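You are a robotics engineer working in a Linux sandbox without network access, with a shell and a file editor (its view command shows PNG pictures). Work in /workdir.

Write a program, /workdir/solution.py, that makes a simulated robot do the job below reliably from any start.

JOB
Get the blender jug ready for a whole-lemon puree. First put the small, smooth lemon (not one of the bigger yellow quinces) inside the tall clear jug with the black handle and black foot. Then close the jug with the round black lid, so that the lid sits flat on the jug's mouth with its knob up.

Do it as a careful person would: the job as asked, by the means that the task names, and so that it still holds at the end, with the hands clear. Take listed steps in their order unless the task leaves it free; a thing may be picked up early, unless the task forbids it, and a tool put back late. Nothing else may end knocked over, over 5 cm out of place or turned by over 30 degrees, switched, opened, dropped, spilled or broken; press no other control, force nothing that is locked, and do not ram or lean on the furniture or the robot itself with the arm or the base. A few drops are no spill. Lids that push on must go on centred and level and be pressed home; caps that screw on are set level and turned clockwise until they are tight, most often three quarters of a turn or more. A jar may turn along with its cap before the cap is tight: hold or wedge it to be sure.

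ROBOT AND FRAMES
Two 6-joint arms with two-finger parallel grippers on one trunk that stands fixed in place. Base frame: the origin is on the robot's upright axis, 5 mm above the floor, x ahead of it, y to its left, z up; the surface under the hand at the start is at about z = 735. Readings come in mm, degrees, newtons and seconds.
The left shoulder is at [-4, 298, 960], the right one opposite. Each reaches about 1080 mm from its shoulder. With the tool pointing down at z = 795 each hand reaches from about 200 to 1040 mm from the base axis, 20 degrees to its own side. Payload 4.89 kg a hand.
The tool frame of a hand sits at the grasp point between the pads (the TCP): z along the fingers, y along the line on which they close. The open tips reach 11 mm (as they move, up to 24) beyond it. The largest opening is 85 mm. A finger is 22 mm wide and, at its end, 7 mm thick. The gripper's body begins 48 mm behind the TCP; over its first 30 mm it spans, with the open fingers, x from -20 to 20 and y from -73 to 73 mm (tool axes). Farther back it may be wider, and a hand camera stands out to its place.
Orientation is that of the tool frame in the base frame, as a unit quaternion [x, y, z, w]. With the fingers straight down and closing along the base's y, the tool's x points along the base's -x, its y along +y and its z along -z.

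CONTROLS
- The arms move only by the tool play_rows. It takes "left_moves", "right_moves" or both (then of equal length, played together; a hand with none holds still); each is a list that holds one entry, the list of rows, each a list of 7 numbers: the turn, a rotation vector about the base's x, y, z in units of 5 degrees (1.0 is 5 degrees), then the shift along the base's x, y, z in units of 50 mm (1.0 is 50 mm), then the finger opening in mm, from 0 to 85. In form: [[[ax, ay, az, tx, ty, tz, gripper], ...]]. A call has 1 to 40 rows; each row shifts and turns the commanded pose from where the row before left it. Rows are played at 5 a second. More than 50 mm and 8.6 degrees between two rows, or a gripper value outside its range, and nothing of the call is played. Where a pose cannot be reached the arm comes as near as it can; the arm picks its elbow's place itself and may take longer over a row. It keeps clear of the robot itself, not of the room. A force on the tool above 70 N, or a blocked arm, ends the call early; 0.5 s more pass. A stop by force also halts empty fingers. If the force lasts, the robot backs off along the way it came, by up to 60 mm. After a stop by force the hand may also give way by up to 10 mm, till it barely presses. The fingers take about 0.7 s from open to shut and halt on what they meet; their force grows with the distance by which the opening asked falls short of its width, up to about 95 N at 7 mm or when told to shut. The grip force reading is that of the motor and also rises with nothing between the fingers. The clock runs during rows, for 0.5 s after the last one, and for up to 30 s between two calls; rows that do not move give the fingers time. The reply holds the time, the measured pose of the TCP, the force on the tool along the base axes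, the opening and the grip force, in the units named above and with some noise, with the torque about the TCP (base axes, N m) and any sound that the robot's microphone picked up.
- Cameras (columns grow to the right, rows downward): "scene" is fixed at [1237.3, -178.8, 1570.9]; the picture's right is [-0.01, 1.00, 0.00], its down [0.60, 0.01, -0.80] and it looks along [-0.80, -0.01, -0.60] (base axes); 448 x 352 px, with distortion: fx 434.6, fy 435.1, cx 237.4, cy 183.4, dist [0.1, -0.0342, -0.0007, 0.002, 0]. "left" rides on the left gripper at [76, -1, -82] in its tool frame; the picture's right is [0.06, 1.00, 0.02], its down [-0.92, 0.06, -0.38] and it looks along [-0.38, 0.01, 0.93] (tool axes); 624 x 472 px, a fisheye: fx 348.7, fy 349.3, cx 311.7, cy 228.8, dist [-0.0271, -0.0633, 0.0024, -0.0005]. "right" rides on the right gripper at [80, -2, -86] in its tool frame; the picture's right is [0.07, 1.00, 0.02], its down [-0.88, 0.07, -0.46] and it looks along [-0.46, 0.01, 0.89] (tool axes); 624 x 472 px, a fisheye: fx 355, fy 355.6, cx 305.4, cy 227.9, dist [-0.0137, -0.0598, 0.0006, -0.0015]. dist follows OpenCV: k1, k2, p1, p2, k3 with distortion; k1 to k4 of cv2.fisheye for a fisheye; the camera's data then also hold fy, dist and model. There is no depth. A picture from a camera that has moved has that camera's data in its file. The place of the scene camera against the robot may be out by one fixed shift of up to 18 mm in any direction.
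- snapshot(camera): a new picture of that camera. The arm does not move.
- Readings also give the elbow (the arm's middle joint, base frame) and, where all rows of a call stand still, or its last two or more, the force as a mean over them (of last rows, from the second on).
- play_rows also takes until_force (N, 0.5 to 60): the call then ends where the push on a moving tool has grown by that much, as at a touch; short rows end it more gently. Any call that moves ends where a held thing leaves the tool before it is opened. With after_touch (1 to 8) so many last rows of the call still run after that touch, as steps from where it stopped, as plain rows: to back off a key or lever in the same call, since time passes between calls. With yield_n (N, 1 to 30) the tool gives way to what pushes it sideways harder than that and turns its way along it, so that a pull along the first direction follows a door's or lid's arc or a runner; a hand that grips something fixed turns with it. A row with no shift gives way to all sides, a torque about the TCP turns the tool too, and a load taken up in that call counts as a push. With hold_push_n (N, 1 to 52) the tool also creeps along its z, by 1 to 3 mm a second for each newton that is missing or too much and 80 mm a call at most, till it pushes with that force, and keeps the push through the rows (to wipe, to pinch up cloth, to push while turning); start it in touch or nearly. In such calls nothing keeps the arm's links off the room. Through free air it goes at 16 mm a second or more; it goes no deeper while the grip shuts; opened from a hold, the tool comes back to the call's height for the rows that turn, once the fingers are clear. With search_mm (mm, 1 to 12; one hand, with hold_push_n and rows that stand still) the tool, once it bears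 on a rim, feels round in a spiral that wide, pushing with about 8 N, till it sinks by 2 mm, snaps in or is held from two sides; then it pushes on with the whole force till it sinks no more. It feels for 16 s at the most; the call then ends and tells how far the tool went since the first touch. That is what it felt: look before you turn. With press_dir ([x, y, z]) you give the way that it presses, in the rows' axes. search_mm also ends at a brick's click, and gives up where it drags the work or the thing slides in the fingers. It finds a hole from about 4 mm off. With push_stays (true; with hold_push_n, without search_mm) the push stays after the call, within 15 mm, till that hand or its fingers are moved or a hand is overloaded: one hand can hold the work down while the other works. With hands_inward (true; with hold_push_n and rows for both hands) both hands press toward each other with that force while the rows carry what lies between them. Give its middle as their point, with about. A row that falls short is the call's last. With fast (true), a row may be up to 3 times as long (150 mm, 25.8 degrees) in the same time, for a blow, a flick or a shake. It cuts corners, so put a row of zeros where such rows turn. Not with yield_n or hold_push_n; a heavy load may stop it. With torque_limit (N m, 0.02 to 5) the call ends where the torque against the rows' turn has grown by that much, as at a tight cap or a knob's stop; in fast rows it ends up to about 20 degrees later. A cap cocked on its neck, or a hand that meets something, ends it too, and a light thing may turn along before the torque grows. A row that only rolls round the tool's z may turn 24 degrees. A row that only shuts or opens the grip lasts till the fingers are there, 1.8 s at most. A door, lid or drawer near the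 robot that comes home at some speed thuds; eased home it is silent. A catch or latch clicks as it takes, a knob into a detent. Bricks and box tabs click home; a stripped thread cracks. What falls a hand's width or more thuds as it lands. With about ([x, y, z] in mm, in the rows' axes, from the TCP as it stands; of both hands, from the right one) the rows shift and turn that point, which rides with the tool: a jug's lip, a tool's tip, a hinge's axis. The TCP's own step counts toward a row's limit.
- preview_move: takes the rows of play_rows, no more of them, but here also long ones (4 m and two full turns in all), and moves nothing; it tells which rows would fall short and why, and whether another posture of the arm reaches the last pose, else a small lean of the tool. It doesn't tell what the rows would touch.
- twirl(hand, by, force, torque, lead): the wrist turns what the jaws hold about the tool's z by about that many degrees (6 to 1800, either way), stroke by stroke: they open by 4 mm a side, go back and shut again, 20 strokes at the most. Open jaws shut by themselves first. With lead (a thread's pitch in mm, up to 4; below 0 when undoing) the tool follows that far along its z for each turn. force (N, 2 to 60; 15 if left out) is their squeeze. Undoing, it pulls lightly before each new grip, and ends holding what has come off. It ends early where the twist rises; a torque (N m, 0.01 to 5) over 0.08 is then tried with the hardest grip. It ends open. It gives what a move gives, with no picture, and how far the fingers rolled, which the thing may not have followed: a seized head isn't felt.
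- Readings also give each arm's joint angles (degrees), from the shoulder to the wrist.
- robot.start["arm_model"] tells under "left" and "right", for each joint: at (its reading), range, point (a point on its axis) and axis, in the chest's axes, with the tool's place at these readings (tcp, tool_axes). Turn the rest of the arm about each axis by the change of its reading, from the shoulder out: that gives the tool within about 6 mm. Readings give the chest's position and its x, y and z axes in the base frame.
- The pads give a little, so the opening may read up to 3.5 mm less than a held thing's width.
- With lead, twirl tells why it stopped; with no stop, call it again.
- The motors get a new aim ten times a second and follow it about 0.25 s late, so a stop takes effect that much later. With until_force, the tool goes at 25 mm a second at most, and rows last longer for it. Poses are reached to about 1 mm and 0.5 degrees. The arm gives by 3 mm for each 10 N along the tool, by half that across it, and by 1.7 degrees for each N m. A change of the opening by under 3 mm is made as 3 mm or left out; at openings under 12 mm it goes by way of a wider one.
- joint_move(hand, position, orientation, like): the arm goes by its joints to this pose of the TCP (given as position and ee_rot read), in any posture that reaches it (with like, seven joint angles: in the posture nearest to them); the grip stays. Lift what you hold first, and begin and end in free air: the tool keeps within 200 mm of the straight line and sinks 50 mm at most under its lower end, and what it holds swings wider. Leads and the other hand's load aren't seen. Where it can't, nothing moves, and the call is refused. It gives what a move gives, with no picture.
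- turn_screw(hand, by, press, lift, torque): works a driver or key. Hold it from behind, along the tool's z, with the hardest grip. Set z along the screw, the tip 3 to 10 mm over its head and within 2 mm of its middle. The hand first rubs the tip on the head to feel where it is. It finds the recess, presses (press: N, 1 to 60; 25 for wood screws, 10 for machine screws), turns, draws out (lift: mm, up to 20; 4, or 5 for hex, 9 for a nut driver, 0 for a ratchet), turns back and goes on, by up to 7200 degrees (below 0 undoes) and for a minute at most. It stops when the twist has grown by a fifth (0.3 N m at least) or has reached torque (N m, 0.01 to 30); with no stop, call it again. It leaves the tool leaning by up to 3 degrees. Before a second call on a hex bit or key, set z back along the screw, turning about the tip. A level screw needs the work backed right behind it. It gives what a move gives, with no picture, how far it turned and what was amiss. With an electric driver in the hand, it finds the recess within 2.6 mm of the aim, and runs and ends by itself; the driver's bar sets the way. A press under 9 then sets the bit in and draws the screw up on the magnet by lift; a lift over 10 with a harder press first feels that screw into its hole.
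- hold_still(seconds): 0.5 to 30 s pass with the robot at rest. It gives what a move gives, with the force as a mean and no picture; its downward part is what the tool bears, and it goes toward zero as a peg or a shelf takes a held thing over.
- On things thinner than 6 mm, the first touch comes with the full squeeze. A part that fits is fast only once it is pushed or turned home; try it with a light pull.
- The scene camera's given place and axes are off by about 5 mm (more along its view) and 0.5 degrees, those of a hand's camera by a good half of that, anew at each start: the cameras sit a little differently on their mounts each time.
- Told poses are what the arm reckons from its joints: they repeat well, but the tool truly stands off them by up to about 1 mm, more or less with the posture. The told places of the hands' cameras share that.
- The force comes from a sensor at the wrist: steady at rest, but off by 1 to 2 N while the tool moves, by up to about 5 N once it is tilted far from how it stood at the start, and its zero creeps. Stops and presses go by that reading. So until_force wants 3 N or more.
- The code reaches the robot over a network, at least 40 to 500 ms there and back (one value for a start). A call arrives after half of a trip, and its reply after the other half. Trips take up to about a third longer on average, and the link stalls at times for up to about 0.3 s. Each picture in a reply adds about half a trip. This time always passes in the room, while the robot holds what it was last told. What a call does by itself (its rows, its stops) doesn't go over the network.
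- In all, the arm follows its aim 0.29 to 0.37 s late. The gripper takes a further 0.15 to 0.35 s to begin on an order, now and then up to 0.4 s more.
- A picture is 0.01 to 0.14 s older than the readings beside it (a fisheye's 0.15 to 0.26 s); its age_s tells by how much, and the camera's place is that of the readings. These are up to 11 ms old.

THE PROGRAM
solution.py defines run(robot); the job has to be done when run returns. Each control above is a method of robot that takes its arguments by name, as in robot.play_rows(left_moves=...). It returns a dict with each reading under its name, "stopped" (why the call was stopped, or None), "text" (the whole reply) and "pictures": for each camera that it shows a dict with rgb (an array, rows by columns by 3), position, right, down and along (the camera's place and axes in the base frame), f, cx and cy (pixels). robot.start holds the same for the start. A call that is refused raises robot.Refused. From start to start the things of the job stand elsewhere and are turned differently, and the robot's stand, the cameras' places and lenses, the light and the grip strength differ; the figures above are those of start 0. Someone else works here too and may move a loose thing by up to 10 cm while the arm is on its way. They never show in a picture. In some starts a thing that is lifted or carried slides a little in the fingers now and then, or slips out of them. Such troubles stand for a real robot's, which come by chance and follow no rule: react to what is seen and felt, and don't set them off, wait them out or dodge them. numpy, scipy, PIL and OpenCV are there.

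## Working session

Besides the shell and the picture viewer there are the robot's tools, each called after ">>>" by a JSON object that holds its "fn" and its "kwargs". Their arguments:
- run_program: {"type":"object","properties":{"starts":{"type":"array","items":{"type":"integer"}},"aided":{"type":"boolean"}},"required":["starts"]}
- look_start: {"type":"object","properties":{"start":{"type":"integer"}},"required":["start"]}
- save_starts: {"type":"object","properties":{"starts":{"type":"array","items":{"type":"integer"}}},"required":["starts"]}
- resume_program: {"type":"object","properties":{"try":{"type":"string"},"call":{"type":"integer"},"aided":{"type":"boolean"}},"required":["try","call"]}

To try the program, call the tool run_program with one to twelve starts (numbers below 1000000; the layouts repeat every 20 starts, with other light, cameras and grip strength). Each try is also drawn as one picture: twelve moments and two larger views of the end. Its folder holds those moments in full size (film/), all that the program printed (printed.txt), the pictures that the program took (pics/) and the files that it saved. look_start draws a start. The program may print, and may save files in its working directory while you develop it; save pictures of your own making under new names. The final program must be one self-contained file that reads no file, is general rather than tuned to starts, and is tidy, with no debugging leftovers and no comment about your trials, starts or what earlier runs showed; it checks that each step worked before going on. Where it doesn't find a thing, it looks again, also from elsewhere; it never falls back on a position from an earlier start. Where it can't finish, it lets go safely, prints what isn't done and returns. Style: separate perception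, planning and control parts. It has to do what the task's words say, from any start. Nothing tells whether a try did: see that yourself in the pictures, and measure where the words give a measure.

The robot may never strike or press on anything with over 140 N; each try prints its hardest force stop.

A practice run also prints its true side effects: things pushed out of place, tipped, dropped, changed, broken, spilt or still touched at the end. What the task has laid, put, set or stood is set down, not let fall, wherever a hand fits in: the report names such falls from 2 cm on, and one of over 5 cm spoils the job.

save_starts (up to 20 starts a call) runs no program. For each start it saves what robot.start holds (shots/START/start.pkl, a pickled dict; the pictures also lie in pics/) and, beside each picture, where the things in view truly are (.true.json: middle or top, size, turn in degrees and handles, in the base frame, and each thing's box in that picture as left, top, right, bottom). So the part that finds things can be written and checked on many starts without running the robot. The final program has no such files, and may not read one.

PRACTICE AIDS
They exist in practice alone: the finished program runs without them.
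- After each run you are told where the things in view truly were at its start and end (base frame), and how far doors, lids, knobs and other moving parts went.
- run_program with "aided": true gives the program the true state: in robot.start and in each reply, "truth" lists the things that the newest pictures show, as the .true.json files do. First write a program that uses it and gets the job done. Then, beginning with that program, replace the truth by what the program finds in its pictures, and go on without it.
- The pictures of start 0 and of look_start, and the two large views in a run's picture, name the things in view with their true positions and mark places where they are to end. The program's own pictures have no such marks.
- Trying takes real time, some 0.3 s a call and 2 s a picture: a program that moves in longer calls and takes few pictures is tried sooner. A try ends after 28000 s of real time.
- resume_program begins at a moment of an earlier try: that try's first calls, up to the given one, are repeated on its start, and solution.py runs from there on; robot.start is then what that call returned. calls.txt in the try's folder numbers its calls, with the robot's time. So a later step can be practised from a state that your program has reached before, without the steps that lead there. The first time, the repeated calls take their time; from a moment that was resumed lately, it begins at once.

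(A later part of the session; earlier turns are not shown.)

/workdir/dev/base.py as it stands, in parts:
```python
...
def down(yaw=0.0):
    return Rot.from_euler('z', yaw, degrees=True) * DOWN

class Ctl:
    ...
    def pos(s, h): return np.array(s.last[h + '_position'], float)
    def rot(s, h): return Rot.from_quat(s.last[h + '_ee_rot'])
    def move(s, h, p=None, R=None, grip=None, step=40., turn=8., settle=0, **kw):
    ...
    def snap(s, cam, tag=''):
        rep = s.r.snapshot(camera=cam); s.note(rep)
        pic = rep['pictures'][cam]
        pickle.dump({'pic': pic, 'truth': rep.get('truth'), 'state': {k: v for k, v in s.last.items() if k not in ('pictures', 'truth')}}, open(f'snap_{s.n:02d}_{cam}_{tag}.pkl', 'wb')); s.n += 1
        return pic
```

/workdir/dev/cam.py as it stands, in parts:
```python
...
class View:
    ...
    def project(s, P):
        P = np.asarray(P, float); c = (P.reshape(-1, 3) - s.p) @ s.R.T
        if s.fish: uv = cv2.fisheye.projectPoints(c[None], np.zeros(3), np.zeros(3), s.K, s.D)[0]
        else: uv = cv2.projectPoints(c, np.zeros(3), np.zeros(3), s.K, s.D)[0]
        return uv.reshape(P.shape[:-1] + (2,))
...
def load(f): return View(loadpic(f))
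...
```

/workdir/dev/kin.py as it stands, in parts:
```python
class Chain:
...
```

View /workdir/v/a.jpg

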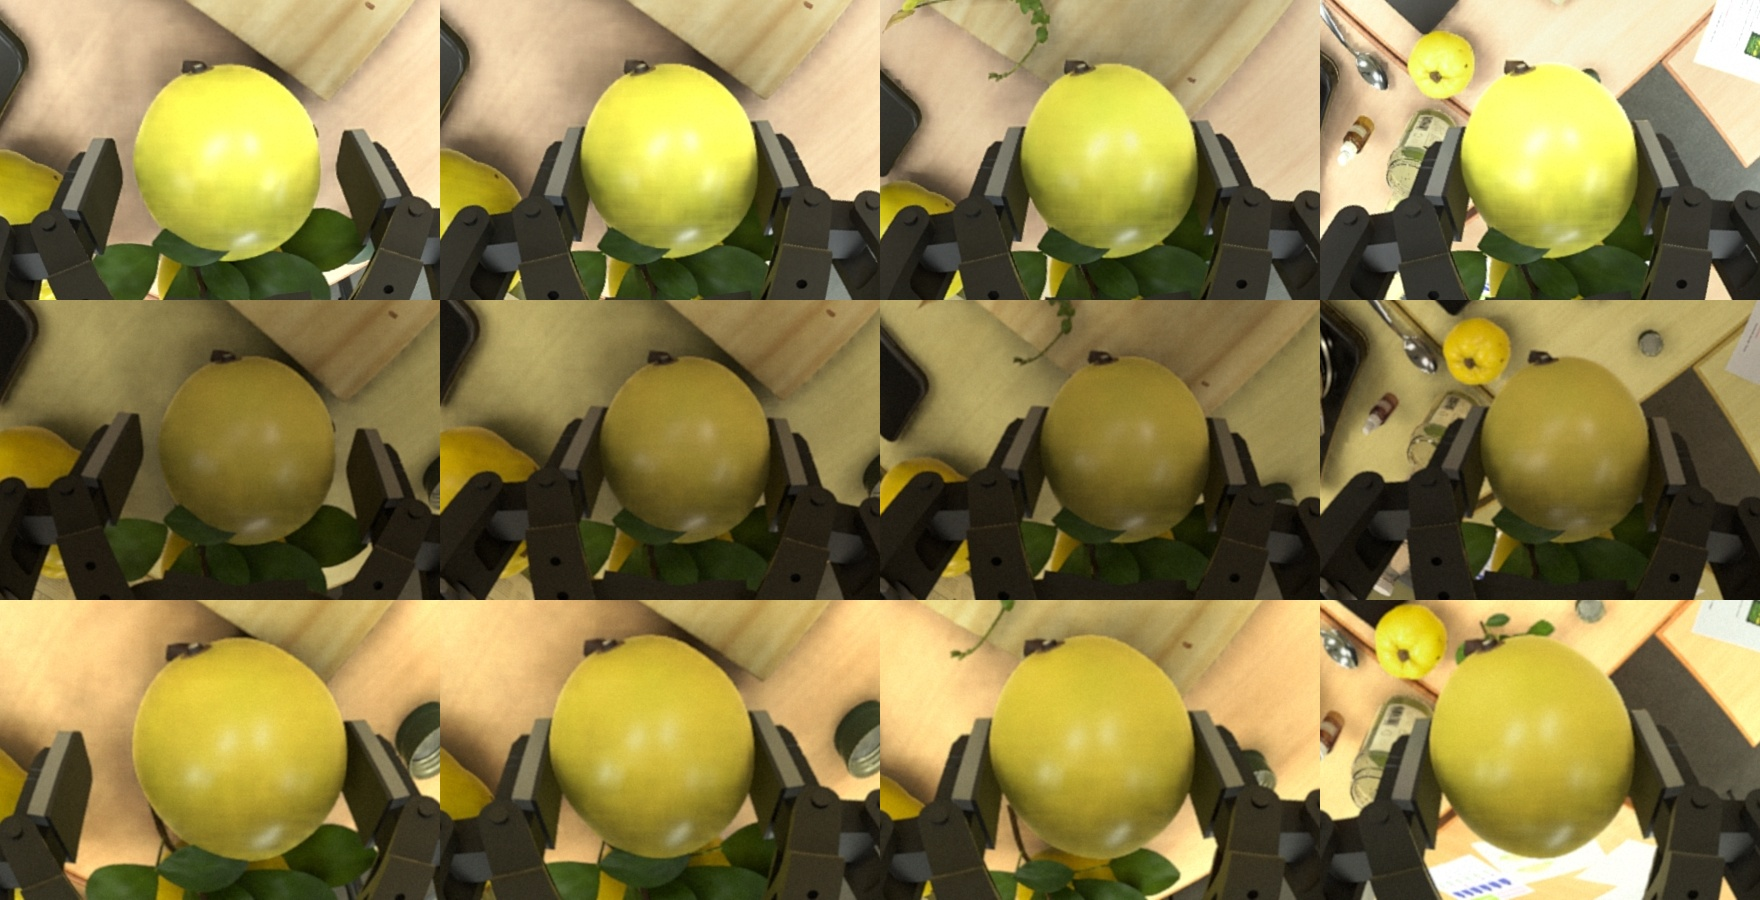

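```bash
cd /workdir; grep -E 'lemon|leafy' runs/006_start2/printed.txt | head -12 | cut -c1-70
cat > dev/e5.py <<'EOF'

def run(robot):
    c = Ctl(robot); K = Chain(robot.start, 'right')
    def st(): return np.array([[*c.truth[n]['centre'], c.truth[n]['yaw'], c.truth[n]['tilt']] for n in ('lemon', 'leafy quince')])
    L = lambda: np.array(c.truth['lemon']['centre']); D = c.truth['lemon']['size'][0]
    c.move('right', L() + [-30, 0, 300], down()); c.move('right', L() + [-30, 0, 130], down()); c.snap('right')
    for az, lean, flip in [(132, 25, 0), (132, 35, 1), (132, 25, 1), (120, 30, 1), (145, 30, 1), (108, 30, 1), (158, 30, 1), (132, 15, 1)]:
        u = np.array([np.cos(np.radians(az)), np.sin(np.radians(az)), 0])
        R = Rot.from_rotvec(np.cross([0, 0, 1], u) * np.radians(lean)) * down(az - 180 * (1 - flip))
        if flip and (R * c.rot('right').inv()).magnitude() > 2: c.move('right', L() + [-30, 0, 150], down(40))
        K.zero0 = K.zero
        s0 = st(); l = L()
        c.move('right', l + R.apply([0, 0, -110]), R, grip=min(85, D + 14), settle=1); c.snap('right', 'pre')
        c.move('right', l + R.apply([0, 0, -8]), R, step=15, settle=1); c.snap('right', 'around'); s1 = st(); q = c.last['right_joint angles']
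        c.move('right', grip=D - 11, settle=1); c.snap('right', 'held'); s2 = st()
        c.move('right', c.pos('right') + R.apply([0, 0, -40]), step=8, settle=1); c.snap('right', 'held'); s3 = st()
        c.move('right', l + R.apply([0, 0, -8]), R, step=8, settle=1)
        c.move('right', grip=min(85, D + 14), settle=1)
        c.move('right', l + R.apply([0, 0, -110]), R, step=20, settle=1); c.snap('right', 'pre')
        f = lambda a: ' '.join('%d' % x for x in a)
        print('#', az, lean, flip, 'q6', q[-1], 'L', f((s1 - s0)[0]), '|', f((s2 - s0)[0]), '  Q', f((s1 - s0)[1]), '|', f((s2 - s0)[1]), '|', f((s3 - s0)[1]), '|', f((st() - s0)[1]))
    print(' ' * 2500)
EOF
cat dev/base.py dev/kin.py dev/e5.py > solution.py
```

```text
   # lemon [723.0, -491.0, 785.0] -94.0 1 [753.0, 817.0]
   # leafy quince [763.0, -529.0, 802.0] -94.0 1 [751.0, 853.0]
   # lemon [723.0, -491.0, 785.0] -94.0 1 [753.0, 817.0]
   # leafy quince [763.0, -529.0, 802.0] -94.0 1 [751.0, 853.0]
   # lemon [723.0, -491.0, 785.0] -94.0 1 [753.0, 817.0]
   # leafy quince [763.0, -529.0, 802.0] -94.0 1 [751.0, 853.0]
   # lemon [723.0, -491.0, 785.0] -94.0 1 [753.0, 817.0]
   # leafy quince [763.0, -529.0, 802.0] -94.0 1 [751.0, 853.0]
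   # lemon [554.0, 8.0, 1082.0] -45.0 5 [1046.0, 1117.0]
   # lemon [555.0, 9.0, 874.0] -45.0 5 [838.0, 909.0]
   # lemon [574.0, -9.0, 815.0] -46.0 50 [769.0, 861.0]
```

>>> {"fn": "run_program", "kwargs": {"starts": [2,18,19], "aided": true}}

```text
start 2: the program crashed; ended at 6 s after 3 calls; force stops 0; side effects: none; picture: runs/007_start2/film.png
truly, at the start (base frame, mm): lemon middle [723.0, -491.0, 785.0], turned -94.0 degrees; blender jug middle [528.0, 10.0, 862.0], turned 173.0 degrees; blender lid middle [411.0, 326.0, 774.0], turned -61.0 degrees
truly, at the end (base frame, mm): 
right to [ 693. -491. 1085.] at [ 692.4 -491.2 1084.8] F [-0.3, 0.8, 0.3] open 85.1 0.1 stop None t 3.4 []
right to [ 693. -491.  915.] at [ 693.4 -491.   915.2] F [0.2, 0.3, 0.6] open 85.1 0.2 stop None t 5.3 []
Traceback (most recent call last):
  File "solution.py", line 87, in run
    s0 = st(); l = L()
  File "solution.py", line 79, in st
    def st(): return np.array([[*c.truth[n]['centre'], c.truth[n]['yaw'], c.truth[n]['tilt']] for n in ('lemon', 'leafy quince')])
                                 ~~~~~~~^^^
KeyError: 'leafy quince'

start 18: the program ran to its end; ended at 138 s after 100 calls; force stops 0; side effects: none; picture: runs/007_start18/film.png
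truly, at the start (base frame, mm): lemon middle [759.0, -480.0, 772.0], turned -94.0 degrees; blender jug middle [515.0, 55.0, 848.0], turned -176.0 degrees; blender lid middle [595.0, 248.0, 761.0], turned 85.0 degrees
truly, at the end (base frame, mm): lemon middle [767.0, -477.0, 770.0], turned -94.0 degrees; blender jug middle [515.0, 55.0, 848.0], turned -176.0 degrees; blender lid middle [595.0, 248.0, 761.0], turned 85.0 degrees; loose thyme stalk middle [673.0, -452.0, 753.0], turned -94.0 degrees; plastic stopper middle [690.0, -401.0, 756.0], turned -94.0 degrees; leafy quince middle [803.0, -522.0, 789.0], turned -99.0 degrees; crumpled tissue middle [720.0, -340.0, 771.0]; quince middle [712.0, -588.0, 775.0], turned -151.0 degrees; bottle cap middle [867.0, -441.0, 749.0], turned -105.0 degrees; oval grater middle [609.0, -316.0, 762.0], turned -106.0 degrees; chopping board middle [656.0, -279.0, 746.0], turned -87.0 degrees; mobile phone middle [574.0, -570.0, 744.0], turned -95.0 degrees; glass jar middle [758.0, -708.0, 800.0], turned -144.0 degrees; table spoon middle [592.0, -660.0, 747.0], turned -6.0 degrees; lemon balm sprig middle [504.0, -386.0, 787.0], turned -93.0 degrees; thyme sprig middle [529.0, -384.0, 776.0], turned -93.0 degrees

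start 19: the program ran to its end; ended at 128 s after 100 calls; force stops 0; side effects: none; picture: runs/007_start19/film.png
truly, at the start (base frame, mm): lemon middle [718.0, -277.0, 697.0], turned -83.0 degrees; blender jug middle [453.0, 96.0, 765.0], turned -83.0 degrees; blender lid middle [352.0, 292.0, 688.0], turned 102.0 degrees; lid middle [750.0, 660.0, 925.0], turned -83.0 degrees; screw cap middle [637.0, 542.0, 780.0], turned -106.0 degrees; measuring jug middle [637.0, 369.0, 733.0], turned 168.0 degrees; stock bottle middle [637.0, 542.0, 728.0], turned -106.0 degrees; lid safety pin middle [458.0, 53.0, 856.0], slid to -0.0 (shut 0.0, open 5.0); olive oil bottle middle [750.0, 660.0, 800.0], turned -83.0 degrees; tea strainer middle [752.0, 450.0, 690.0], turned -87.0 degrees; pestle middle [500.0, 533.0, 689.0], turned -133.0 degrees; lid middle [465.0, 636.0, 737.0], turned -143.0 degrees; funnel middle [762.0, 261.0, 723.0], turned -61.0 degrees; evening primrose flower middle [450.0, -213.0, 733.0], turned -82.0 degrees; pink rose middle [423.0, -193.0, 736.0], turned -86.0 degrees; teacup middle [622.0, 652.0, 698.0], turned 60.0 degrees
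truly, at the end (base frame, mm): lemon middle [718.0, -278.0, 696.0], turned -82.0 degrees; blender jug middle [453.0, 96.0, 765.0], turned -83.0 degrees; blender lid middle [352.0, 292.0, 688.0], turned 102.0 degrees; loose thyme stalk middle [639.0, -269.0, 682.0], turned -84.0 degrees; plastic stopper middle [646.0, -222.0, 685.0], turned -84.0 degrees; crumpled tissue middle [663.0, -164.0, 697.0]; leafy quince middle [772.0, -306.0, 712.0], turned -99.0 degrees; quince middle [702.0, -379.0, 700.0], turned -132.0 degrees; bottle cap middle [803.0, -268.0, 678.0], turned -62.0 degrees; oval grater middle [563.0, -160.0, 689.0], turned -96.0 degrees; mobile phone middle [591.0, -377.0, 673.0], turned -82.0 degrees; chopping board middle [598.0, -121.0, 675.0], turned -77.0 degrees; glass jar middle [754.0, -474.0, 728.0], turned -134.0 degrees; table spoon middle [602.0, -459.0, 676.0], turned 5.0 degrees; lemon balm sprig middle [481.0, -236.0, 711.0], turned -82.0 degrees; thyme sprig middle [503.0, -232.0, 700.0], turned -84.0 degrees
truly, parts that move: lid safety pin slides from 0 (shut) to 5 (open) mm: -0 at the start, -0 to -0 on the way, -0 at the end
```

```bash
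cd /workdir; for d in $(ls -dt runs/*/ | head -3); do echo $d; grep '^#' $d/printed.txt; done
```

```text
runs/007_start18/
# 132 25 0 q6 34.6 L 0 0 0 0 0 | 1 0 0 0 0   Q 0 0 0 0 0 | 0 0 0 0 0 | 0 -1 0 2 0 | 0 -1 0 1 0
# 132 35 1 q6 -146.2 L 0 0 0 0 0 | 0 0 0 0 0   Q 0 0 0 0 0 | 0 0 0 0 0 | 0 0 0 0 0 | 3 0 0 -4 0
# 132 25 1 q6 -144.5 L 0 0 0 0 0 | 0 -1 0 0 1   Q 0 0 0 0 0 | 0 0 0 0 0 | 0 0 0 0 0 | 0 0 0 0 0
# 120 30 1 q6 -131.2 L 0 0 0 0 0 | 0 -1 0 -1 0   Q 0 0 0 0 0 | 0 0 0 0 0 | 0 0 0 0 0 | 0 1 0 0 0
# 145 30 1 q6 -159.0 L 0 0 0 0 0 | 0 -1 0 1 1   Q 0 0 0 0 0 | 0 0 0 0 0 | 0 0 0 0 0 | 1 0 0 -1 0
# 108 30 1 q6 -117.6 L 0 0 0 0 0 | 0 0 0 -1 0   Q 0 -3 0 -1 0 | 0 -3 0 -1 0 | 0 -3 0 -1 0 | 0 -3 0 -1 0
# 158 30 1 q6 -173.1 L 0 0 0 0 0 | 0 -1 0 0 0   Q 0 0 0 0 0 | 0 0 0 0 0 | 0 0 0 0 0 | 0 0 0 0 0
# 132 15 1 q6 -145.3 L 0 0 0 0 0 | 0 -1 0 0 0   Q 0 0 0 0 0 | 0 0 0 0 0 | 0 0 0 0 0 | 0 0 0 0 0
runs/007_start19/
# 132 25 0 q6 53.8 L 4 7 -1 2 18 | -1 2 -1 1 18   Q 2 0 0 -3 0 | 2 0 0 -3 0 | 2 0 0 -3 0 | 2 0 0 -3 0
# 132 35 1 q6 -125.9 L 0 0 0 0 0 | 0 0 0 0 0   Q 0 0 0 0 0 | 0 0 0 0 0 | 0 0 0 0 0 | 0 -1 0 0 0
# 132 25 1 q6 -126.4 L 0 0 0 0 0 | 0 -1 0 0 1   Q 0 0 0 0 0 | 0 0 0 0 0 | 0 0 0 0 0 | 0 0 0 1 0
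# 120 30 1 q6 -111.8 L 0 0 0 0 0 | 0 0 0 0 0   Q 4 0 -1 -8 0 | 4 0 -1 -8 0 | 4 0 -1 -8 0 | 4 0 0 -7 0
# 145 30 1 q6 -140.8 L 0 0 0 0 0 | 0 0 0 -1 0   Q 0 0 0 0 0 | 0 0 -1 0 0 | 0 0 -1 0 0 | 0 0 -1 0 0
# 108 30 1 q6 -97.5 L 0 0 0 0 0 | 0 0 0 0 0   Q 4 0 1 -6 0 | 4 0 0 -6 0 | 4 0 0 -6 0 | 4 0 1 -6 0
# 158 30 1 q6 -155.3 L 0 0 0 0 0 | 0 1 0 0 1   Q 0 0 0 0 0 | 0 0 -1 0 0 | 0 0 -1 0 0 | 0 0 -1 0 0
# 132 15 1 q6 -128.1 L 0 0 0 0 0 | 0 0 0 0 0   Q 0 0 0 0 0 | 0 0 1 1 0 | 4 -2 1 -1 0 | 4 -2 0 -1 0
runs/007_start2/
```

```bash
cd /workdir
cat > dev/data.py <<'EOF'
import pickle,glob,json,numpy as np
def truth(n):
    d={}
    for c in ('scene','left','right'):
        for t in json.load(open(f'/workdir/shots/{n%20}/pics/000_{c}.true.json'))['things']: d[t['name']]=t
    J=d['blender jug']; a=np.radians(J['yaw'])
    p=np.array(J['centre'])-(J['size'][0]-J['size'][1]*1.025)/2*np.array([np.cos(a),np.sin(a),0]); p[2]=J['foot_top_z'][1]
    return dict(jug=p,jr=J['size'][1]/2,z0=J['foot_top_z'][0],lid=np.array(d['blender lid']['centre']),lr=d['blender lid']['size'][1]/2,lemon=np.array(d['lemon']['centre']),r=d['lemon']['size'][0]/2,s=J['size'][2]/220)
def snaps(run,tag):
    return [(f.split('_')[-2],pickle.load(open(f,'rb'))) for f in sorted(glob.glob(f'/workdir/runs/{run}/snap*_{tag}.pkl'))]
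def start(n): return pickle.load(open(f'/workdir/shots/{n}/start.pkl','rb'))
S6=[1,2,3,4,8,11,13,15,18,19]
EOF
python3 - <<'EOF'
import sys; sys.path.insert(0,'dev')
from data import *; from cam import *
cols=[]
for s in (1,2,4,8,13,15,18):
    col=[]; T=truth(s)
    for tag,k in (('survey',3),('lem',0)):
        v=View(snaps(f'006_start{s}',tag)[k][1]['pic']); c=T['lemon']; g=np.arange(-130,130)*1.0
        X,Y=np.meshgrid(g,g-30,indexing='ij'); uv=v.project(np.stack([X+c[0],Y+c[1],X*0+c[2]],-1)).astype(np.float32)
        im=cv2.remap(v.rgb,uv[...,0],uv[...,1],cv2.INTER_LINEAR); f=im.astype(float)
        y=np.log((f[...,:2].min(-1)+25)/(f[...,2]+25))
        col+= [im[...,::-1],cv2.applyColorMap(np.clip(y*170,0,255).astype(np.uint8),cv2.COLORMAP_TURBO)]
    v=View(snaps(f'006_start{s}','jug')[2][1]['pic']); c=T['jug']; g=np.arange(-130,130)*0.7
    X,Y=np.meshgrid(g,g,indexing='ij'); uv=v.project(np.stack([X+c[0],Y+c[1],X*0+c[2]],-1)).astype(np.float32)
    col.append(cv2.remap(v.rgb,uv[...,0],uv[...,1],cv2.INTER_LINEAR)[...,::-1])
    cols.append(np.vstack(col))
cv2.imwrite('v/a.jpg',np.hstack(cols))
EOF
```

```text
(no output)
```

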